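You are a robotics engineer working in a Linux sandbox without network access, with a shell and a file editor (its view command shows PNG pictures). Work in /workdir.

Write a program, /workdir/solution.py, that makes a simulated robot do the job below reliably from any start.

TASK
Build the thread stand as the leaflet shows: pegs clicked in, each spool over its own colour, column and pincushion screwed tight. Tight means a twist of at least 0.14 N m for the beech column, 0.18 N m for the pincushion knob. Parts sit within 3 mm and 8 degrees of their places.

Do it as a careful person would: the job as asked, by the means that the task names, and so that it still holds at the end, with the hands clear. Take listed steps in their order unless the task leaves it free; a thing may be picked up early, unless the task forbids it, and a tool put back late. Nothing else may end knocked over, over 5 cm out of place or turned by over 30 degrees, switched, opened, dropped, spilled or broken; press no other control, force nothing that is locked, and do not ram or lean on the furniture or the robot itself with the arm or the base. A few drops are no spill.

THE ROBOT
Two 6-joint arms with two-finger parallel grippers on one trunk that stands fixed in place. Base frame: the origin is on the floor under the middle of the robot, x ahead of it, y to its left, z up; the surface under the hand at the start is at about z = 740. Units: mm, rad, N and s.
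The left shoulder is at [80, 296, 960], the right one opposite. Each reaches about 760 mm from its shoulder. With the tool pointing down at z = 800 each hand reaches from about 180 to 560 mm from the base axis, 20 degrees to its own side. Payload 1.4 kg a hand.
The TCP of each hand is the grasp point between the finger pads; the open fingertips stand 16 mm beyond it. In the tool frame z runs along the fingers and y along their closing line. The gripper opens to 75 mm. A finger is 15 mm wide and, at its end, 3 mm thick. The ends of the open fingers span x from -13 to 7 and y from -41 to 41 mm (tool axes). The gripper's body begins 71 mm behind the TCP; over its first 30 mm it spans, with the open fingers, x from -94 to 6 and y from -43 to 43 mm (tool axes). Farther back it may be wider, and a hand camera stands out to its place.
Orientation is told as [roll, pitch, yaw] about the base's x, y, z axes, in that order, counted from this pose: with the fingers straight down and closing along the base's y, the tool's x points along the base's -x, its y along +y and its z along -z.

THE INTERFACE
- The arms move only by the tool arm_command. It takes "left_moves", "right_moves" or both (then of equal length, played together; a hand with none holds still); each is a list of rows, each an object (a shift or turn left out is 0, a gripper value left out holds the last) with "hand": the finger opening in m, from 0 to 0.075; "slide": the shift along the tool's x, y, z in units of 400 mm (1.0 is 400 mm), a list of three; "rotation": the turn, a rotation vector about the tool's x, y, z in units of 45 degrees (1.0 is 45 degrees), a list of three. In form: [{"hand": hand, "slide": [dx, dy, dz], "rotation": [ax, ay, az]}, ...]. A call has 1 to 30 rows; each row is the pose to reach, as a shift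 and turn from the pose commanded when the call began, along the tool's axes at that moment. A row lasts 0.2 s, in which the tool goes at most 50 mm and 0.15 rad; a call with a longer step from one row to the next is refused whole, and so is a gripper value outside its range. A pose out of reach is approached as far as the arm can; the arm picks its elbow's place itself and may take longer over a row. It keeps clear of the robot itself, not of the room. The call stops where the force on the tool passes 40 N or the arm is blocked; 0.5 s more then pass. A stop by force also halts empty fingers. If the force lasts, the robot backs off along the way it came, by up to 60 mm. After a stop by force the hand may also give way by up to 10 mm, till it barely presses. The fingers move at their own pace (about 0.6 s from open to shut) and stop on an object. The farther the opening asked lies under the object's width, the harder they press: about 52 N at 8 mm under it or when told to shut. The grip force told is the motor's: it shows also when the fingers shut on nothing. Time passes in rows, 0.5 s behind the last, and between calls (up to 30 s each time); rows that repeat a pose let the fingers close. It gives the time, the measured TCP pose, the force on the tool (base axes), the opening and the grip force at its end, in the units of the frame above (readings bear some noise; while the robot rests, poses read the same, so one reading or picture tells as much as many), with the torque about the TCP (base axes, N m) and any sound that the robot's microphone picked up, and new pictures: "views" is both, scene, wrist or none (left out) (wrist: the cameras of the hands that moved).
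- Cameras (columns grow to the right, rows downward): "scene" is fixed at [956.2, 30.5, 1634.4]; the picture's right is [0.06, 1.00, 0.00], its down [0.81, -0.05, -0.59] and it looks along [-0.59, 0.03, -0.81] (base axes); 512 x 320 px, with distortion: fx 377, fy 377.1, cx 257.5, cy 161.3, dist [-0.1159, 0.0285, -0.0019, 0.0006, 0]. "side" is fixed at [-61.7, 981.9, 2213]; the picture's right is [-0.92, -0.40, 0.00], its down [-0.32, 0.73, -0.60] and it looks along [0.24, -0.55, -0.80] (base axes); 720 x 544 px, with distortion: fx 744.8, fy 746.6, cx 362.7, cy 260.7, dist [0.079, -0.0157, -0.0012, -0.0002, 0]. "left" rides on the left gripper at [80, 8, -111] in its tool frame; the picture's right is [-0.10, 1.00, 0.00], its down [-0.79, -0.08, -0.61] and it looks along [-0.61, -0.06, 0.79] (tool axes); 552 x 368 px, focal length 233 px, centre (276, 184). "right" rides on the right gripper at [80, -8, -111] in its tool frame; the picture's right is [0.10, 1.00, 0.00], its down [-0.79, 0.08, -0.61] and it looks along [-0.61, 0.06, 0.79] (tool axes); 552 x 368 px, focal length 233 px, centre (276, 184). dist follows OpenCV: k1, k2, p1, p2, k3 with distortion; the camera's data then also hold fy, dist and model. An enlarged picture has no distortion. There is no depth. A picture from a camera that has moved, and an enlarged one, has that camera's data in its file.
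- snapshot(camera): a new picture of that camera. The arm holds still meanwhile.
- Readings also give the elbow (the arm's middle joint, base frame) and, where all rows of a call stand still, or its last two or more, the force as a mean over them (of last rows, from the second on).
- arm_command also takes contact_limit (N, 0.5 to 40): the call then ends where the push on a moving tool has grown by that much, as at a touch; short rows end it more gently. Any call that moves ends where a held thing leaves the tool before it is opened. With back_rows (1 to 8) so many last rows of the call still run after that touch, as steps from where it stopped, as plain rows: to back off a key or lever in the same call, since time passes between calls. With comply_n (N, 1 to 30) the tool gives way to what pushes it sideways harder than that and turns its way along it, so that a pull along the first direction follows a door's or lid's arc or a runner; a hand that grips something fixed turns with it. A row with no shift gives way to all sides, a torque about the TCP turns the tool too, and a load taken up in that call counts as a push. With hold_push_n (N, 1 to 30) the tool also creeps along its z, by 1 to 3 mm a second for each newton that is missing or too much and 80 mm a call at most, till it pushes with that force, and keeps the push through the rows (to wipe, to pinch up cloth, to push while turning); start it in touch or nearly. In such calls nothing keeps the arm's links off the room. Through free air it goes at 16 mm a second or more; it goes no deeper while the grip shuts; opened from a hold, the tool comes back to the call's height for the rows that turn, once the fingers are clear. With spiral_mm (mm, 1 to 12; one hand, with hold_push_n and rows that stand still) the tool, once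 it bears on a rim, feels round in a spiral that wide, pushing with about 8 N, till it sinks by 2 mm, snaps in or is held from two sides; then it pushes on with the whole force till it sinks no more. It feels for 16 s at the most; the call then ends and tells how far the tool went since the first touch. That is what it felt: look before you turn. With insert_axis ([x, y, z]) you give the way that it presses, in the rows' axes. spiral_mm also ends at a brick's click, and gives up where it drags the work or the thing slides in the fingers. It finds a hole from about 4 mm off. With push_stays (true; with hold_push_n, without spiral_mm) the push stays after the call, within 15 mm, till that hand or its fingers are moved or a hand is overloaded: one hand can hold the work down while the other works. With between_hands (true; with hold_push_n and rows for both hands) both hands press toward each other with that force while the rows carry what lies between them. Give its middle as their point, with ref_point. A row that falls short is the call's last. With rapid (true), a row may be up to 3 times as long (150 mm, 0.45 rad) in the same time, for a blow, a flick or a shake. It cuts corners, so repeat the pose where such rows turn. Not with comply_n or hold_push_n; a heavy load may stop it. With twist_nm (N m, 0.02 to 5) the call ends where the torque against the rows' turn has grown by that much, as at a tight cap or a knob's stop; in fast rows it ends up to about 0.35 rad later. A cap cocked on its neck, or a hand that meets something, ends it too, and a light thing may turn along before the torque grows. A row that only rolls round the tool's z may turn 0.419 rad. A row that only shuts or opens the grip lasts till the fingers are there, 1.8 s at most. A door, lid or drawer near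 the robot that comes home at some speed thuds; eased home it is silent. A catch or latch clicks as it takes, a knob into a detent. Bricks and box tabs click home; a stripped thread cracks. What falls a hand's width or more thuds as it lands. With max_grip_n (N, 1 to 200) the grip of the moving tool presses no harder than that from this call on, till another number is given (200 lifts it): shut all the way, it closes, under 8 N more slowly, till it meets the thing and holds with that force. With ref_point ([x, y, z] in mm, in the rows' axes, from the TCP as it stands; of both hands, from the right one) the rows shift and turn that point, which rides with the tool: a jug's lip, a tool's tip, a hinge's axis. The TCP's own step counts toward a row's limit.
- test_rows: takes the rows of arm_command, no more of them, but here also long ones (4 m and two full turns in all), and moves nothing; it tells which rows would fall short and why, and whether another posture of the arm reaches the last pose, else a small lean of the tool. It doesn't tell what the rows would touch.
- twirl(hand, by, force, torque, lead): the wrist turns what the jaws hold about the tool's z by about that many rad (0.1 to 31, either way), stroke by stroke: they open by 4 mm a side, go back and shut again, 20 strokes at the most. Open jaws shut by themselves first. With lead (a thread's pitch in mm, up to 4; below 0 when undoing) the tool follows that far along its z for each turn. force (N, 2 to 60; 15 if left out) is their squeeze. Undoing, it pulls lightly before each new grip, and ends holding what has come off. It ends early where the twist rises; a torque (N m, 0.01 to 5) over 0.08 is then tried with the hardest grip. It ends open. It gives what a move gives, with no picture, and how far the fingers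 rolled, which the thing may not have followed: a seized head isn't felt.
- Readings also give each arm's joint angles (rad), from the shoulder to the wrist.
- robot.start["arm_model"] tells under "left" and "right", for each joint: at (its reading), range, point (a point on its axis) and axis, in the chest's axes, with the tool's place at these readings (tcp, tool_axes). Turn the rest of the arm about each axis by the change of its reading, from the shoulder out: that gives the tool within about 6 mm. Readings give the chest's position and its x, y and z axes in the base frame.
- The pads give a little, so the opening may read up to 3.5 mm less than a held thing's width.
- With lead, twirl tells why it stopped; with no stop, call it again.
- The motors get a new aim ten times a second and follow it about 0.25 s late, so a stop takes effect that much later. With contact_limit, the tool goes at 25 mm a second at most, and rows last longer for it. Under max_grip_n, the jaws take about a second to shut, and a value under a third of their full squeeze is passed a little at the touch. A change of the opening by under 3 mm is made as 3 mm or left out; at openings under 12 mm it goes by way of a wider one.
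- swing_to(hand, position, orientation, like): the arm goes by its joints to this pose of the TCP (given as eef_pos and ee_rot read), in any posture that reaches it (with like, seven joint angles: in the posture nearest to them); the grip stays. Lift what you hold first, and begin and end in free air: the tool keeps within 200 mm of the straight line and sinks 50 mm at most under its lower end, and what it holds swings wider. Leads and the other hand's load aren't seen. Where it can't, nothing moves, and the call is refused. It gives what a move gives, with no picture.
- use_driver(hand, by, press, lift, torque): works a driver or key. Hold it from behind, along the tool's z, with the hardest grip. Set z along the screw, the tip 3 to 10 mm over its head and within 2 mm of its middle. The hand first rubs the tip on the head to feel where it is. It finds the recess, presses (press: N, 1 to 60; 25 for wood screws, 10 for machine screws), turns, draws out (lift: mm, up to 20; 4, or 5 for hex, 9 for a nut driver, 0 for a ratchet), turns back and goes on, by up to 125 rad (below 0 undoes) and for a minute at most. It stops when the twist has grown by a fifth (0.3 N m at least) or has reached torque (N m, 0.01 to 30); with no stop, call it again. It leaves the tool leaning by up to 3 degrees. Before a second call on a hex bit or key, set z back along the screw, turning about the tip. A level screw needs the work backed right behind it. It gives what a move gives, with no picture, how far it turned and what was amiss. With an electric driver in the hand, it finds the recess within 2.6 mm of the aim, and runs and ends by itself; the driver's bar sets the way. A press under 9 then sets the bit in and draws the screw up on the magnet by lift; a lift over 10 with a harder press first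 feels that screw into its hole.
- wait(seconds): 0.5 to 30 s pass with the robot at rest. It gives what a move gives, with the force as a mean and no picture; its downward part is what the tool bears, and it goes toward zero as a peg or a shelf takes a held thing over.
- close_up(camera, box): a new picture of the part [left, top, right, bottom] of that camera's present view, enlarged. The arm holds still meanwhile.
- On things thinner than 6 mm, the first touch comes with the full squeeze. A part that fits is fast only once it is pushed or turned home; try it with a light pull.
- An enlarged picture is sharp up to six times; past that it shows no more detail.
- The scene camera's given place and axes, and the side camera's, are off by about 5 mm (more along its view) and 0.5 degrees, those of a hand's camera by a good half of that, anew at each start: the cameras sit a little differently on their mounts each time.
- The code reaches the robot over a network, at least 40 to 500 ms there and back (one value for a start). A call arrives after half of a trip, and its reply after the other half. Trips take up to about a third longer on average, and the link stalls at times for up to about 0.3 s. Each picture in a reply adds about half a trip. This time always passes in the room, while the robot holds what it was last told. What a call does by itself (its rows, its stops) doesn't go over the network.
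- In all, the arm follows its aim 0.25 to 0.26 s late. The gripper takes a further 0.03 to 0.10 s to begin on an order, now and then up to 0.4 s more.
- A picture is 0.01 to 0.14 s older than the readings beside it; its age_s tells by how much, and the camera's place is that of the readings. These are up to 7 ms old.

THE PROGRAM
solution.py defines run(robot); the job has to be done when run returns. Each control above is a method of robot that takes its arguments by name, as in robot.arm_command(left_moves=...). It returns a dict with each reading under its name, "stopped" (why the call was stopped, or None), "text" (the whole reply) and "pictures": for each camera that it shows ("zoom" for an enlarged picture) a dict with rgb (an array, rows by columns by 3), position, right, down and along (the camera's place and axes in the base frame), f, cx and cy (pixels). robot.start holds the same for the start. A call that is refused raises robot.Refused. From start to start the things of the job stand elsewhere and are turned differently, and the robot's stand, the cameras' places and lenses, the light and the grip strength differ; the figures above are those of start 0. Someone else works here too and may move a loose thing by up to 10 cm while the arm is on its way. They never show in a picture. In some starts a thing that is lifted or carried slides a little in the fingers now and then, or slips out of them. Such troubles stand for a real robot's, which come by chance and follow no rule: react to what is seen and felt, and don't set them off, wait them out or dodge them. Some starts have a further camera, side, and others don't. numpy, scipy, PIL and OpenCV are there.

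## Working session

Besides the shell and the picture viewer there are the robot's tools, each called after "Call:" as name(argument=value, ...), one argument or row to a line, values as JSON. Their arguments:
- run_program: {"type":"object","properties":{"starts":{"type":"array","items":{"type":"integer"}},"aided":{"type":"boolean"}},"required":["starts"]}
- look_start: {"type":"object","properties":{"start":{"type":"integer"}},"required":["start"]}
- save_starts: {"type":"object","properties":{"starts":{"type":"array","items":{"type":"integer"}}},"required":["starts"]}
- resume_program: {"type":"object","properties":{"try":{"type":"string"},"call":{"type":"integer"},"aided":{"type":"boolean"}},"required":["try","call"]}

Start 0 reads:
clock: 0.0
left_eef_pos: [310.2, 241.9, 982.9]
left_ee_rot: [-0.003, 0.009, -0.005]
left_force: [-1.6, 0.4, -0.4]
left_moment: [-0.03, -0.03, -0.02]
left_width: 75.0
left_grip_force: 0.1
left_joint angles: [0.194, 0.112, 0.0, 1.696, 1.34, 1.566, 0.188]
left_elbow: [109.0, 289.9, 1222.1]
right_eef_pos: [284.7, -418.6, 959.6]
right_ee_rot: [0.01, 0.033, -0.016]
right_force: [0.2, 1.1, 0.1]
right_moment: [0.01, 0.0, 0.02]
right_width: 75.0
right_grip_force: 0.0
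right_joint angles: [-0.417, 0.117, 0.0, 1.789, 1.269, 1.574, -0.401]
right_elbow: [106.9, -320.9, 1222.1]
chest position: [-0.1, 0.1, 959.9]
chest axes: [[1.0, 0.0004, 0.0], [-0.0004, 1.0, 0.0], [0.0, 0.0, 1.0]]
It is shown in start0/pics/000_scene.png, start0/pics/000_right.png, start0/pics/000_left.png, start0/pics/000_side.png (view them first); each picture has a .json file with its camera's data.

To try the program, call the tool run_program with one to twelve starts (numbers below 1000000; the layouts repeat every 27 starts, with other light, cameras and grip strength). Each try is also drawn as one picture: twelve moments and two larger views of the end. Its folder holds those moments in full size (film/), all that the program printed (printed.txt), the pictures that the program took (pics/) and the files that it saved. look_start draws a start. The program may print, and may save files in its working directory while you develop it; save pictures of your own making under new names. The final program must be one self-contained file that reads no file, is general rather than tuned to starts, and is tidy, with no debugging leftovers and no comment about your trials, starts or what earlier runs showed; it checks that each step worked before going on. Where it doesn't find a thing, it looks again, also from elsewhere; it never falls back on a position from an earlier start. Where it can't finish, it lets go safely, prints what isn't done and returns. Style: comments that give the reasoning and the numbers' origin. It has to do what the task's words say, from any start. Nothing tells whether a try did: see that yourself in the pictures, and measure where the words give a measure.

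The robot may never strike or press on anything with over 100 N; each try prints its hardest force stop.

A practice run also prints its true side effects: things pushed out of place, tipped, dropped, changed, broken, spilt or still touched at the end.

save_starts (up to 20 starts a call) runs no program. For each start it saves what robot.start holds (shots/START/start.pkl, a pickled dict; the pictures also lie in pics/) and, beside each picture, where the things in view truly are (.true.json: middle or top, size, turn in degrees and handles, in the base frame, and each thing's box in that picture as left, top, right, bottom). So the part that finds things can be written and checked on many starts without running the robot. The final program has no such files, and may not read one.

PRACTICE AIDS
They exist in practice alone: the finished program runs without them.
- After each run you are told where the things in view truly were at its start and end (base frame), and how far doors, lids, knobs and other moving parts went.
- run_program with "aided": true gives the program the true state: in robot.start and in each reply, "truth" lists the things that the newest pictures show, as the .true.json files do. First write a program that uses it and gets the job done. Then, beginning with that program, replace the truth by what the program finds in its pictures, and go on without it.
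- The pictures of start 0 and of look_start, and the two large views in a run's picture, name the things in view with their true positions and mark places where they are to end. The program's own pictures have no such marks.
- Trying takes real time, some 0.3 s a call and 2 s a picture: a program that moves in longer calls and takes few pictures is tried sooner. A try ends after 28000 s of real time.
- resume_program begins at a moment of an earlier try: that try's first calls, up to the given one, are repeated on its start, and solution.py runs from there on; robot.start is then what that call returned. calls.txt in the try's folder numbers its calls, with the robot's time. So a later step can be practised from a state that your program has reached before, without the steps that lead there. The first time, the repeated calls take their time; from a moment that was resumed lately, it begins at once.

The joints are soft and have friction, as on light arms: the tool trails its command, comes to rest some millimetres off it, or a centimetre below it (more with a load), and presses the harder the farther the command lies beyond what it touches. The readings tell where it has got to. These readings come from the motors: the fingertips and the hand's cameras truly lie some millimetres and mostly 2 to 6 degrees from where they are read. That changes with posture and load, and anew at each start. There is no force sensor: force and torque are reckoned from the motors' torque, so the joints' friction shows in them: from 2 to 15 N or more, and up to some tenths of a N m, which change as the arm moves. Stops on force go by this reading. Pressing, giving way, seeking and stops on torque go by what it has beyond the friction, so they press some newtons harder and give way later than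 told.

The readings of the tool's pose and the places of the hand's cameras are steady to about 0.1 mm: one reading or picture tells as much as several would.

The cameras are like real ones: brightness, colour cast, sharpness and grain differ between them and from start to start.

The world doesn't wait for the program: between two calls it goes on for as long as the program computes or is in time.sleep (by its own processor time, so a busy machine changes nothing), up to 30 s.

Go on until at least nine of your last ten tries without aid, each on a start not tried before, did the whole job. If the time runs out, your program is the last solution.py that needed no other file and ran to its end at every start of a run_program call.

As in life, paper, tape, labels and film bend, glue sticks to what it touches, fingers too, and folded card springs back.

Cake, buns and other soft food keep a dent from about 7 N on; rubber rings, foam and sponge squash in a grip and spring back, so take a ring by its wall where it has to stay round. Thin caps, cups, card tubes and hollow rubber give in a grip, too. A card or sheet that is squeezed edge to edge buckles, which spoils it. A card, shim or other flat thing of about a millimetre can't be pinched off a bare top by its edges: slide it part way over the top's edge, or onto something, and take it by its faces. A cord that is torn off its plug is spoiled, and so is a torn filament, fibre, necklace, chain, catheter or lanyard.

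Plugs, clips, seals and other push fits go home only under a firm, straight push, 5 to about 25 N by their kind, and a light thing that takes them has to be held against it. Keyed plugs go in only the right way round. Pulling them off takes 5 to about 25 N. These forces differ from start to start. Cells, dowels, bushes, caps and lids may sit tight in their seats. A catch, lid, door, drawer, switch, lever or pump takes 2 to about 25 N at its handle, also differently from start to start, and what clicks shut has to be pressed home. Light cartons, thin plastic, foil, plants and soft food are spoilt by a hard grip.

```bash
cd /workdir; ls -laR . | head -60; nproc; free -g; python3 -c "import numpy, scipy, cv2, PIL; print(numpy.__version__, scipy.__version__, cv2.__version__, PIL.__version__)"; python3 --version
```

```text
.:
total 16
drwxr-xr-x  4 agent agent 4096 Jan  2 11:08 .
drwxr-xr-x 22 root  root  4096 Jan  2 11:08 ..
drwxr-xr-x  2 agent agent 4096 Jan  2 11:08 pics
drwxr-xr-x  3 agent agent 4096 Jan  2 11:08 start0

./pics:
total 8
drwxr-xr-x 2 agent agent 4096 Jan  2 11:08 .
drwxr-xr-x 4 agent agent 4096 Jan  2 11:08 ..

./start0:
total 12
drwxr-xr-x 3 agent agent 4096 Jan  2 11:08 .
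drwxr-xr-x 4 agent agent 4096 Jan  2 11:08 ..
drwxr-xr-x 2 agent agent 4096 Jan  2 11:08 pics

./start0/pics:
total 1400
drwxr-xr-x 2 agent agent   4096 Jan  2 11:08 .
drwxr-xr-x 3 agent agent   4096 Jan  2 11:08 ..
-rw-r--r-- 1 agent agent    198 Jan  1  1970 000_left.json
-rw-r--r-- 1 agent agent 329657 Jan  1  1970 000_left.png
-rw-r--r-- 1 agent agent    197 Jan  1  1970 000_right.json
-rw-r--r-- 1 agent agent 284177 Jan  1  1970 000_right.png
-rw-r--r-- 1 agent agent    269 Jan  1  1970 000_scene.json
-rw-r--r-- 1 agent agent 246511 Jan  1  1970 000_scene.png
-rw-r--r-- 1 agent agent    274 Jan  1  1970 000_side.json
-rw-r--r-- 1 agent agent 540409 Jan  1  1970 000_side.png
2
               total        used        free      shared  buff/cache   available
Mem:               3           0           3           0           0           3
Swap:              0           0           0
2.3.5 1.16.1 4.12.0 12.3.0
Python 3.13.15
```

View /workdir/start0/pics/000_scene.png

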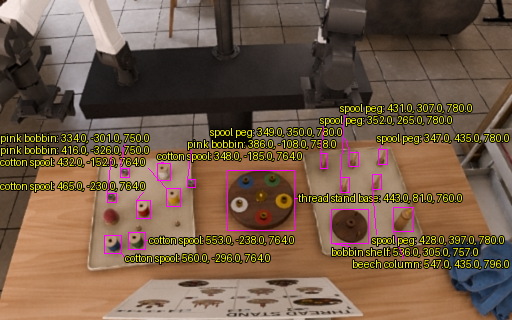

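View /workdir/start0/pics/000_right.png

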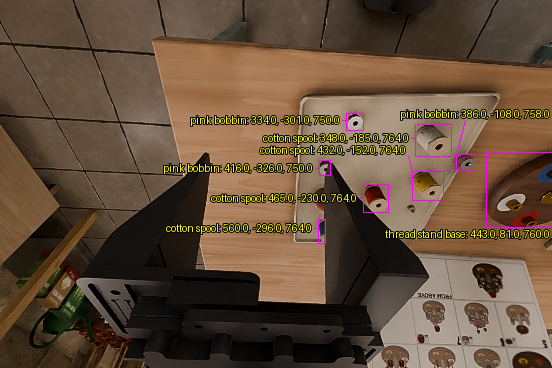

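View /workdir/start0/pics/000_left.png

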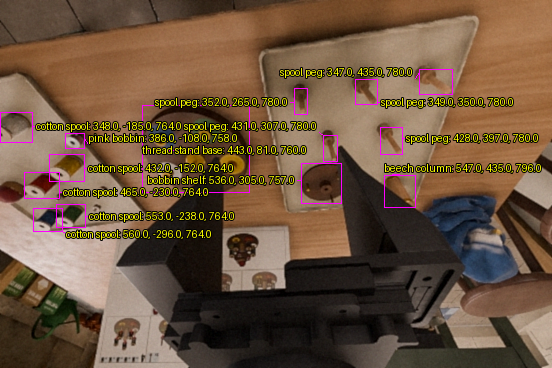

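View /workdir/start0/pics/000_side.png

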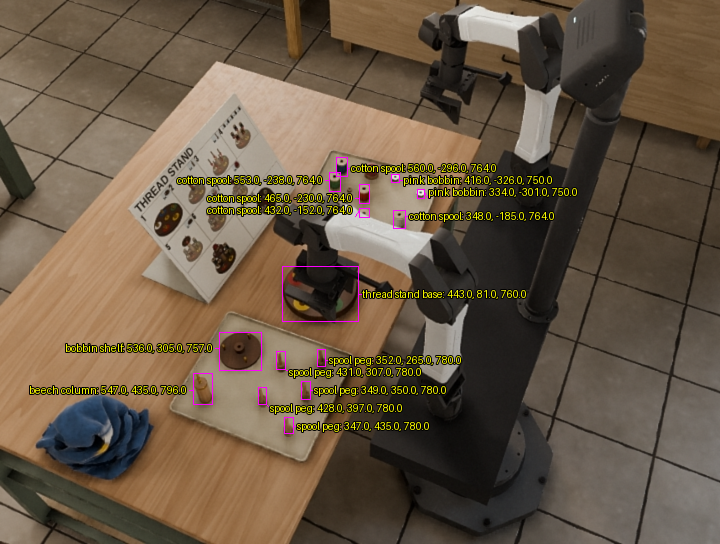

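Call:
save_starts(
  starts=[0,1,2,3,4,5,6,7,8,9,10,11,12,13,14,15,16,17,18,19],
)

```text
shots/0: start.pkl, pics/000_scene.true.json, pics/000_right.true.json, pics/000_left.true.json, pics/000_side.true.json
shots/1: start.pkl, pics/000_scene.true.json, pics/000_right.true.json, pics/000_left.true.json, pics/000_side.true.json
shots/2: start.pkl, pics/000_scene.true.json, pics/000_right.true.json, pics/000_left.true.json, pics/000_side.true.json
shots/3: start.pkl, pics/000_scene.true.json, pics/000_right.true.json, pics/000_left.true.json, pics/000_side.true.json
shots/4: start.pkl, pics/000_scene.true.json, pics/000_right.true.json, pics/000_left.true.json, pics/000_side.true.json
shots/5: start.pkl, pics/000_scene.true.json, pics/000_right.true.json, pics/000_left.true.json, pics/000_side.true.json
shots/6: start.pkl, pics/000_scene.true.json, pics/000_right.true.json, pics/000_left.true.json, pics/000_side.true.json
shots/7: start.pkl, pics/000_scene.true.json, pics/000_right.true.json, pics/000_left.true.json, pics/000_side.true.json
shots/8: start.pkl, pics/000_scene.true.json, pics/000_right.true.json, pics/000_left.true.json, pics/000_side.true.json
shots/9: start.pkl, pics/000_scene.true.json, pics/000_right.true.json, pics/000_left.true.json, pics/000_side.true.json
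shots/10: start.pkl, pics/000_scene.true.json, pics/000_right.true.json, pics/000_left.true.json, pics/000_side.true.json
shots/11: start.pkl, pics/000_scene.true.json, pics/000_right.true.json, pics/000_left.true.json, pics/000_side.true.json
shots/12: start.pkl, pics/000_scene.true.json, pics/000_right.true.json, pics/000_left.true.json, pics/000_side.true.json
shots/13: start.pkl, pics/000_scene.true.json, pics/000_right.true.json, pics/000_left.true.json, pics/000_side.true.json
shots/14: start.pkl, pics/000_scene.true.json, pics/000_right.true.json, pics/000_left.true.json, pics/000_side.true.json
shots/15: start.pkl, pics/000_scene.true.json, pics/000_right.true.json, pics/000_left.true.json, pics/000_side.true.json
shots/16: start.pkl, pics/000_scene.true.json, pics/000_right.true.json, pics/000_left.true.json, pics/000_side.true.json
shots/17: start.pkl, pics/000_scene.true.json, pics/000_right.true.json, pics/000_left.true.json, pics/000_side.true.json
shots/18: start.pkl, pics/000_scene.true.json, pics/000_right.true.json, pics/000_left.true.json, pics/000_side.true.json
shots/19: start.pkl, pics/000_scene.true.json, pics/000_right.true.json, pics/000_left.true.json, pics/000_side.true.json
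```

```bash
cd /workdir; for f in start0/pics/*.json; do echo $f; cat $f; echo; done; ls -R shots | head -40
```

```text
start0/pics/000_left.json
{"position": [232.4, 250.2, 1095.1], "right": [0.1017, 0.9948, -0.0046], "down": [0.7917, -0.0781, 0.6059], "along": [0.6024, -0.0652, -0.7955], "f": 233.1, "cx": 276.0, "cy": 184.0, "age_s": 0.041}
start0/pics/000_right.json
{"position": [209.2, -425.9, 1073.4], "right": [-0.0823, 0.9965, 0.0129], "down": [0.8074, 0.0591, 0.5869], "along": [0.5842, 0.0587, -0.8096], "f": 233.1, "cx": 276.0, "cy": 184.0, "age_s": 0.041}
start0/pics/000_scene.json
{"position": [956.2, 30.5, 1634.4], "right": [0.0577, 0.9983, 0.0], "down": [0.8061, -0.0466, -0.59], "along": [-0.589, 0.034, -0.8074], "f": 377.0, "cx": 257.5, "cy": 161.3, "fy": 377.1, "dist": [-0.1159, 0.0285, -0.0019, 0.0006, 0], "model": "radial", "age_s": 0.046}
start0/pics/000_side.json
{"position": [-61.7, 981.9, 2213.0], "right": [-0.915, -0.4035, 0.0], "down": [-0.3219, 0.7299, -0.603], "along": [0.2433, -0.5517, -0.7977], "f": 744.8, "cx": 362.7, "cy": 260.7, "fy": 746.6, "dist": [0.079, -0.0157, -0.0012, -0.0002, 0], "model": "radial", "age_s": 0.029}
shots:
0
1
10
11
12
13
14
15
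16
17
18
19
2
3
4
5
6
7
8
9

shots/0:
pics
start.pkl

shots/0/pics:
000_left.json
000_left.png
000_left.true.json
000_right.json
000_right.png
000_right.true.json
000_scene.json
000_scene.png
000_scene.true.json
000_side.json
000_side.png
000_side.true.json
```

```bash
cd /workdir; cat shots/0/pics/000_scene.true.json; echo; python3 -c "
import pickle
d=pickle.load(open('shots/0/start.pkl','rb'))
for k,v in d.items():
    if k=='pictures':
        for c,p in v.items(): print(c,{a:(b.shape if hasattr(b,'shape') else b) for a,b in p.items()})
    else: print(k,repr(v))
"
```

```text
{"time_s": 0.0, "things": [{"name": "thread stand base", "centre": [443.0, 81.0, 760.0], "size": [180.0, 180.0, 40.0], "yaw": 92.0, "tilt": 0, "foot_top_z": [740.0, 780.0], "box": [227, 170, 294, 230]}, {"name": "cotton spool", "centre": [465.0, -230.0, 764.0], "size": [30.0, 29.0, 40.0], "yaw": 163.0, "tilt": 0, "foot_top_z": [744.0, 784.0], "box": [136, 200, 150, 218]}, {"name": "cotton spool", "centre": [432.0, -152.0, 764.0], "size": [30.0, 29.0, 40.0], "yaw": 121.0, "tilt": 0, "foot_top_z": [744.0, 784.0], "box": [166, 188, 180, 206]}, {"name": "cotton spool", "centre": [553.0, -238.0, 764.0], "size": [30.0, 29.0, 40.0], "yaw": 16.0, "tilt": 0, "foot_top_z": [744.0, 784.0], "box": [128, 232, 145, 249]}, {"name": "cotton spool", "centre": [560.0, -296.0, 764.0], "size": [30.0, 29.0, 40.0], "yaw": -127.0, "tilt": 0, "foot_top_z": [744.0, 784.0], "box": [104, 235, 121, 253]}, {"name": "cotton spool", "centre": [348.0, -185.0, 764.0], "size": [30.0, 29.0, 40.0], "yaw": 80.0, "tilt": 0, "foot_top_z": [744.0, 784.0], "box": [157, 163, 170, 180]}, {"name": "bobbin shelf", "centre": [536.0, 305.0, 757.0], "size": [94.0, 94.0, 26.0], "yaw": -68.0, "tilt": 0, "foot_top_z": [744.0, 770.0], "box": [331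, 209, 368, 243]}, {"name": "pink bobbin", "centre": [386.0, -108.0, 758.0], "size": [21.0, 21.0, 12.0], "yaw": -173.0, "tilt": 0, "foot_top_z": [752.0, 764.0], "box": [187, 179, 195, 187]}, {"name": "pink bobbin", "centre": [416.0, -326.0, 750.0], "size": [21.0, 21.0, 12.0], "yaw": -180.0, "tilt": 0, "foot_top_z": [744.0, 756.0], "box": [107, 193, 116, 202]}, {"name": "pink bobbin", "centre": [334.0, -301.0, 750.0], "size": [21.0, 21.0, 12.0], "yaw": -86.0, "tilt": 0, "foot_top_z": [744.0, 756.0], "box": [120, 168, 129, 177]}, {"name": "beech column", "centre": [547.0, 435.0, 796.0], "size": [27.0, 27.0, 104.0], "yaw": -88.0, "tilt": 0, "foot_top_z": [744.0, 848.0], "box": [393, 207, 413, 231]}, {"name": "spool peg", "centre": [347.0, 435.0, 780.0], "size": [18.0, 18.0, 67.0], "yaw": -88.0, "tilt": 0, "foot_top_z": [747.0, 814.0], "box": [378, 149, 387, 164]}, {"name": "spool peg", "centre": [349.0, 350.0, 780.0], "size": [18.0, 18.0, 67.0], "yaw": -88.0, "tilt": 0, "foot_top_z": [747.0, 814.0], "box": [349, 152, 358, 166]}, {"name": "spool peg", "centre": [352.0, 265.0, 780.0], "size": [18.0, 18.0, 67.0], "yaw": -88.0, "tilt": 0, "foot_top_z": [747.0, 814.0], "box": [320, 153, 327, 168]}, {"name": "spool peg", "centre": [428.0, 397.0, 780.0], "size": [18.0, 18.0, 67.0], "yaw": -88.0, "tilt": 0, "foot_top_z": [747.0, 814.0], "box": [372, 174, 381, 189]}, {"name": "spool peg", "centre": [431.0, 307.0, 780.0], "size": [18.0, 18.0, 67.0], "yaw": -88.0, "tilt": 0, "foot_top_z": [747.0, 814.0], "box": [340, 177, 349, 192]}]}
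stopped None
text 'clock: 0.0\nleft_eef_pos: [310.2, 241.9, 982.9]\nleft_ee_rot: [-0.003, 0.009, -0.005]\nleft_force: [-1.6, 0.4, -0.4]\nleft_moment: [-0.03, -0.03, -0.02]\nleft_width: 75.0\nleft_grip_force: 0.1\nleft_joint angles: [0.194, 0.112, 0.0, 1.696, 1.34, 1.566, 0.188]\nleft_elbow: [109.0, 289.9, 1222.1]\nright_eef_pos: [284.7, -418.6, 959.6]\nright_ee_rot: [0.01, 0.033, -0.016]\nright_force: [0.2, 1.1, 0.1]\nright_moment: [0.01, 0.0, 0.02]\nright_width: 75.0\nright_grip_force: 0.0\nright_joint angles: [-0.417, 0.117, 0.0, 1.789, 1.269, 1.574, -0.401]\nright_elbow: [106.9, -320.9, 1222.1]\nchest position: [-0.1, 0.1, 959.9]\nchest axes: [[1.0, 0.0004, 0.0], [-0.0004, 1.0, 0.0], [0.0, 0.0, 1.0]]'
clock 0.0
left_eef_pos [310.2, 241.9, 982.9]
left_ee_rot [-0.003, 0.009, -0.005]
left_force [-1.6, 0.4, -0.4]
left_moment [-0.03, -0.03, -0.02]
left_width 75.0
left_grip_force 0.1
left_joint angles [0.194, 0.112, 0.0, 1.696, 1.34, 1.566, 0.188]
left_elbow [109.0, 289.9, 1222.1]
right_eef_pos [284.7, -418.6, 959.6]
right_ee_rot [0.01, 0.033, -0.016]
right_force [0.2, 1.1, 0.1]
right_moment [0.01, 0.0, 0.02]
right_width 75.0
right_grip_force 0.0
right_joint angles [-0.417, 0.117, 0.0, 1.789, 1.269, 1.574, -0.401]
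right_elbow [106.9, -320.9, 1222.1]
chest position [-0.1, 0.1, 959.9]
chest axes [[1.0, 0.0004, 0.0], [-0.0004, 1.0, 0.0], [0.0, 0.0, 1.0]]
scene {'position': (3,), 'right': (3,), 'down': (3,), 'along': (3,), 'f': 377.0, 'cx': 257.5, 'cy': 161.3, 'fy': 377.1, 'dist': (5,), 'model': 'radial', 'age_s': 0.046, 'rgb': (320, 512, 3)}
right {'position': (3,), 'right': (3,), 'down': (3,), 'along': (3,), 'f': 233.1, 'cx': 276.0, 'cy': 184.0, 'age_s': 0.041, 'rgb': (368, 552, 3)}
left {'position': (3,), 'right': (3,), 'down': (3,), 'along': (3,), 'f': 233.1, 'cx': 276.0, 'cy': 184.0, 'age_s': 0.041, 'rgb': (368, 552, 3)}
side {'position': (3,), 'right': (3,), 'down': (3,), 'along': (3,), 'f': 744.8, 'cx': 362.7, 'cy': 260.7, 'fy': 746.6, 'dist': (5,), 'model': 'radial', 'age_s': 0.029, 'rgb': (544, 720, 3)}
arm_model {'left': {'at': [0.19356, 0.11257, 0.0, 1.69629, 1.34024, 1.56556, 0.18797], 'range': [[-2.58309, 3.01942], [-1.53589, 2.05949], [0.0, 0.0], [0.03491, 3.05433], [-1.53589, 1.53589], [0.03491, 3.10669], [-2.05949, 2.05949]], 'point': [[60.0, 300.0, -40.9], [79.6, 296.1, 0.0], [79.6, 296.1, 0.0], [108.7, 290.4, 262.3], [356.2, 241.9, 262.9], [394.5, 234.4, 188.6], [355.4, 241.9, 153.6]], 'axis': [[0.0, 0.0, -1.0], [0.1923, 0.9813, 0.0], [0.0, 0.0, 0.0], [0.1923, 0.9813, 0.0], [0.1923, 0.9813, 0.0], [0.9813, -0.1923, -0.0075], [0.0084, 0.0037, 1.0]], 'slides': [False, False, False, False, False, False, False], 'tcp': [310.3, 241.7, 23.0], 'tool_axes': [[-1.0, 0.0056, 0.0083], [0.0056, 1.0, -0.0037], [-0.0084, -0.0037, -1.0]]}, 'right': {'at': [-0.41696, 0.11711, 0.0, 1.78896, 1.2692, 1.57446, -0.40073], 'range': [[-2.58309, 3.01942], [-1.53589, 2.05949], [0.0, 0.0], [0.03491, 3.05433], [-1.53589, 1.53589], [0.03491, 3.10669], [-2.05949, 2.05949]], 'point': [[60.0, -300.0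, -40.9], [78.3, -308.1, 0.0], [78.3, -308.1, 0.0], [106.5, -320.6, 262.2], [336.1, -422.3, 238.2], [369.9, -437.3, 163.0], [332.6, -420.9, 129.0]], 'axis': [[0.0, 0.0, 1.0], [0.405, 0.9143, 0.0], [0.0, 0.0, 0.0], [0.405, 0.9143, 0.0], [0.405, 0.9143, 0.0], [-0.9138, 0.4048, 0.0336], [-0.0322, 0.0103, -0.9994]], 'slides': [False, False, False, False, False, False, False], 'tcp': [284.5, -418.9, -0.5], 'tool_axes': [[-0.9994, 0.016, 0.0324], [0.0163, 0.9998, 0.0098], [-0.0322, 0.0103, -0.9994]]}}
```

Call:
save_starts(
  starts=[20,21,22,23,24,25,26,27,28,29],
)

```text
shots/20: start.pkl, pics/000_scene.true.json, pics/000_right.true.json, pics/000_left.true.json, pics/000_side.true.json
shots/21: start.pkl, pics/000_scene.true.json, pics/000_right.true.json, pics/000_left.true.json, pics/000_side.true.json
shots/22: start.pkl, pics/000_scene.true.json, pics/000_right.true.json, pics/000_left.true.json, pics/000_side.true.json
shots/23: start.pkl, pics/000_scene.true.json, pics/000_right.true.json, pics/000_left.true.json, pics/000_side.true.json
shots/24: start.pkl, pics/000_scene.true.json, pics/000_right.true.json, pics/000_left.true.json, pics/000_side.true.json
shots/25: start.pkl, pics/000_scene.true.json, pics/000_right.true.json, pics/000_left.true.json, pics/000_side.true.json
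shots/26: start.pkl, pics/000_scene.true.json, pics/000_right.true.json, pics/000_left.true.json, pics/000_side.true.json
shots/27: start.pkl, pics/000_scene.true.json, pics/000_right.true.json, pics/000_left.true.json, pics/000_side.true.json
shots/28: start.pkl, pics/000_scene.true.json, pics/000_right.true.json, pics/000_left.true.json, pics/000_side.true.json
shots/29: start.pkl, pics/000_scene.true.json, pics/000_right.true.json, pics/000_left.true.json, pics/000_side.true.json
```

```bash
cd /workdir; mkdir -p v; cat > mos.py <<'E'
import pickle,numpy as np,cv2,sys
def load(s): return pickle.load(open(f'shots/{s}/start.pkl','rb'))
if __name__=='__main__':
    for k,rng in enumerate([range(0,12),range(12,24),range(24,30)]):
        ims=[]
        for s in rng:
            im=load(s)['pictures']['scene']['rgb'].copy()
            cv2.putText(im,str(s),(5,20),0,0.7,(255,255,0),2)
            ims.append(im)
        rows=[np.hstack(ims[i:i+3]) for i in range(0,len(ims),3)]
        cv2.imwrite(f'v/mos{k}.png',np.vstack(rows)[...,::-1])
    for s in range(30): print(s,list(load(s)['pictures']),load(s)['pictures']['scene']['position'],load(s)['pictures']['scene']['f'],load(s)['pictures']['left']['f'],load(s)['pictures']['right']['f'],load(s)['left_eef_pos'],load(s)['right_eef_pos'],load(s)['chest position'])
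E
python3 mos.py
```

```text
0 ['scene', 'right', 'left', 'side'] [ 956.2   30.5 1634.4] 377.0 233.1 233.1 [310.2, 241.9, 982.9] [284.7, -418.6, 959.6] [-0.1, 0.1, 959.9]
1 ['scene', 'right', 'left', 'side'] [ 484.9 -775.6 1444.6] 323.7 233.1 233.1 [351.5, 230.1, 959.4] [273.1, -443.7, 957.2] [0.0, -0.1, 960.1]
2 ['scene', 'right', 'left', 'side'] [1067.7  439.4 1470.4] 359.8 233.1 233.1 [260.9, 467.1, 979.6] [308.0, -122.5, 960.7] [-0.2, 0.1, 960.0]
3 ['scene', 'right', 'left', 'side'] [ 635.2 -789.  1398.4] 315.0 233.1 233.1 [246.0, 486.5, 958.2] [276.7, -440.8, 989.0] [0.2, 0.2, 959.9]
4 ['scene', 'right', 'left', 'side'] [-328.1 -748.2 1527.4] 387.6 233.1 233.1 [271.6, 290.4, 993.6] [268.8, -10.0, 962.7] [-0.0, -0.1, 960.0]
5 ['scene', 'right', 'left', 'side'] [1189.6 -404.8 1893.6] 387.6 233.1 233.1 [300.2, 145.4, 1014.8] [309.7, -116.3, 962.6] [-0.0, -0.2, 959.9]
6 ['scene', 'right', 'left', 'side'] [ 689.3 -531.9 1591.4] 334.1 233.1 233.1 [300.7, 147.3, 1017.5] [313.2, -105.1, 962.8] [-0.0, -0.1, 960.0]
7 ['scene', 'right', 'left', 'side'] [-392.4 -738.2 1591.2] 387.6 233.1 233.1 [372.0, 234.5, 960.3] [269.0, -60.4, 960.5] [-0.1, -0.0, 959.9]
8 ['scene', 'right', 'left', 'side'] [1131.1  457.1 1418.1] 365.8 233.1 233.1 [280.0, 434.4, 957.3] [340.1, -200.4, 959.8] [0.0, -0.1, 959.9]
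9 ['scene', 'right', 'left', 'side'] [ 829.  -319.5 1581.2] 345.3 233.1 233.1 [287.9, 276.9, 987.8] [301.7, -387.0, 956.6] [0.0, 0.1, 960.1]
10 ['scene', 'right', 'left', 'side'] [ 316.8 -695.8 1500.9] 344.9 233.1 233.1 [312.3, 132.0, 960.6] [287.7, -168.5, 1021.2] [0.2, -0.1, 959.9]
11 ['scene', 'right', 'left', 'side'] [ 901.8 -529.5 1468.8] 304.3 233.1 233.1 [327.7, 220.7, 960.5] [294.8, -402.9, 956.0] [0.1, 0.1, 960.1]
12 ['scene', 'right', 'left', 'side'] [ 932.7  451.1 1435.1] 350.0 233.1 233.1 [293.6, 157.3, 1023.1] [263.0, -60.9, 963.0] [0.2, 0.1, 960.0]
13 ['scene', 'right', 'left', 'side'] [ 237.6  546.6 1693.2] 342.3 233.1 233.1 [245.9, 486.5, 981.9] [275.0, -440.7, 990.5] [0.1, 0.0, 960.1]
14 ['scene', 'right', 'left', 'side'] [ 383.  -633.2 1390.2] 328.0 233.1 233.1 [311.0, 244.6, 1022.4] [267.2, -26.1, 961.8] [0.1, 0.2, 960.1]
15 ['scene', 'right', 'left', 'side'] [ 971.3 -549.6 1400.7] 359.8 233.1 233.1 [322.4, 234.0, 960.5] [297.1, -398.9, 994.7] [-0.0, 0.1, 960.1]
16 ['scene', 'right', 'left', 'side'] [ 961.3  108.  1611.5] 357.1 233.1 233.1 [318.9, 235.5, 960.9] [297.2, -400.2, 981.3] [-0.1, 0.0, 959.9]
17 ['scene', 'right', 'left', 'side'] [1429.4 -370.6 1591. ] 387.6 233.1 233.1 [265.1, 78.9, 1015.5] [326.9, -223.8, 989.6] [-0.2, -0.1, 959.9]
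18 ['scene', 'right', 'left', 'side'] [  708.8 -1028.4  1576.6] 387.6 233.1 233.1 [348.1, 264.2, 960.3] [298.2, -402.3, 992.4] [-0.1, -0.1, 960.0]
19 ['scene', 'right', 'left', 'side'] [ 906.    11.1 1610. ] 346.9 233.1 233.1 [255.9, 93.1, 1019.7] [310.1, -118.1, 994.8] [0.0, 0.1, 960.0]
20 ['scene', 'right', 'left', 'side'] [1172.9  283.9 1501.2] 363.4 233.1 233.1 [244.3, 489.6, 958.5] [321.4, -79.0, 962.5] [0.0, 0.0, 960.0]
21 ['scene', 'right', 'left', 'side'] [  99.4  686.4 1392.6] 387.6 233.1 233.1 [360.7, 221.2, 961.6] [271.6, -449.1, 1014.1] [0.2, -0.0, 960.0]
22 ['scene', 'right', 'left', 'side'] [1084.6 -234.5 1580.5] 362.8 233.1 233.1 [317.1, 102.2, 963.0] [352.8, -176.9, 962.3] [0.1, 0.0, 960.0]
23 ['scene', 'right', 'left', 'side'] [ 893.3  -57.8 1657.7] 352.6 233.1 233.1 [352.1, 180.6, 960.9] [266.8, -39.7, 961.2] [0.1, 0.1, 959.9]
24 ['scene', 'right', 'left', 'side'] [ 885.1 -608.2 1458.5] 312.5 233.1 233.1 [297.4, 158.0, 983.7] [260.2, -86.1, 1014.8] [-0.0, 0.1, 960.1]
25 ['scene', 'right', 'left', 'side'] [ 464.7 -720.  1540.6] 330.3 233.1 233.1 [239.6, 491.6, 958.1] [276.6, -432.3, 980.0] [-0.1, 0.1, 959.9]
26 ['scene', 'right', 'left', 'side'] [1077.8  -48.3 1581.9] 356.9 233.1 233.1 [335.5, 211.3, 960.5] [290.9, -414.5, 958.5] [-0.0, -0.0, 959.9]
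27 ['scene', 'right', 'left', 'side'] [ 616.5 -689.6 1467.1] 317.0 233.1 233.1 [338.0, 199.4, 960.9] [284.5, -421.3, 957.8] [0.1, -0.0, 960.1]
28 ['scene', 'right', 'left', 'side'] [1104.6 -100.1 1544.1] 329.9 233.1 233.1 [301.8, 137.9, 1014.6] [311.7, -119.5, 960.0] [0.1, 0.2, 960.2]
29 ['scene', 'right', 'left', 'side'] [1240.3   60.4 1389.5] 380.9 233.1 233.1 [262.1, 468.1, 991.9] [312.7, -108.8, 960.6] [0.0, 0.0, 960.0]
```

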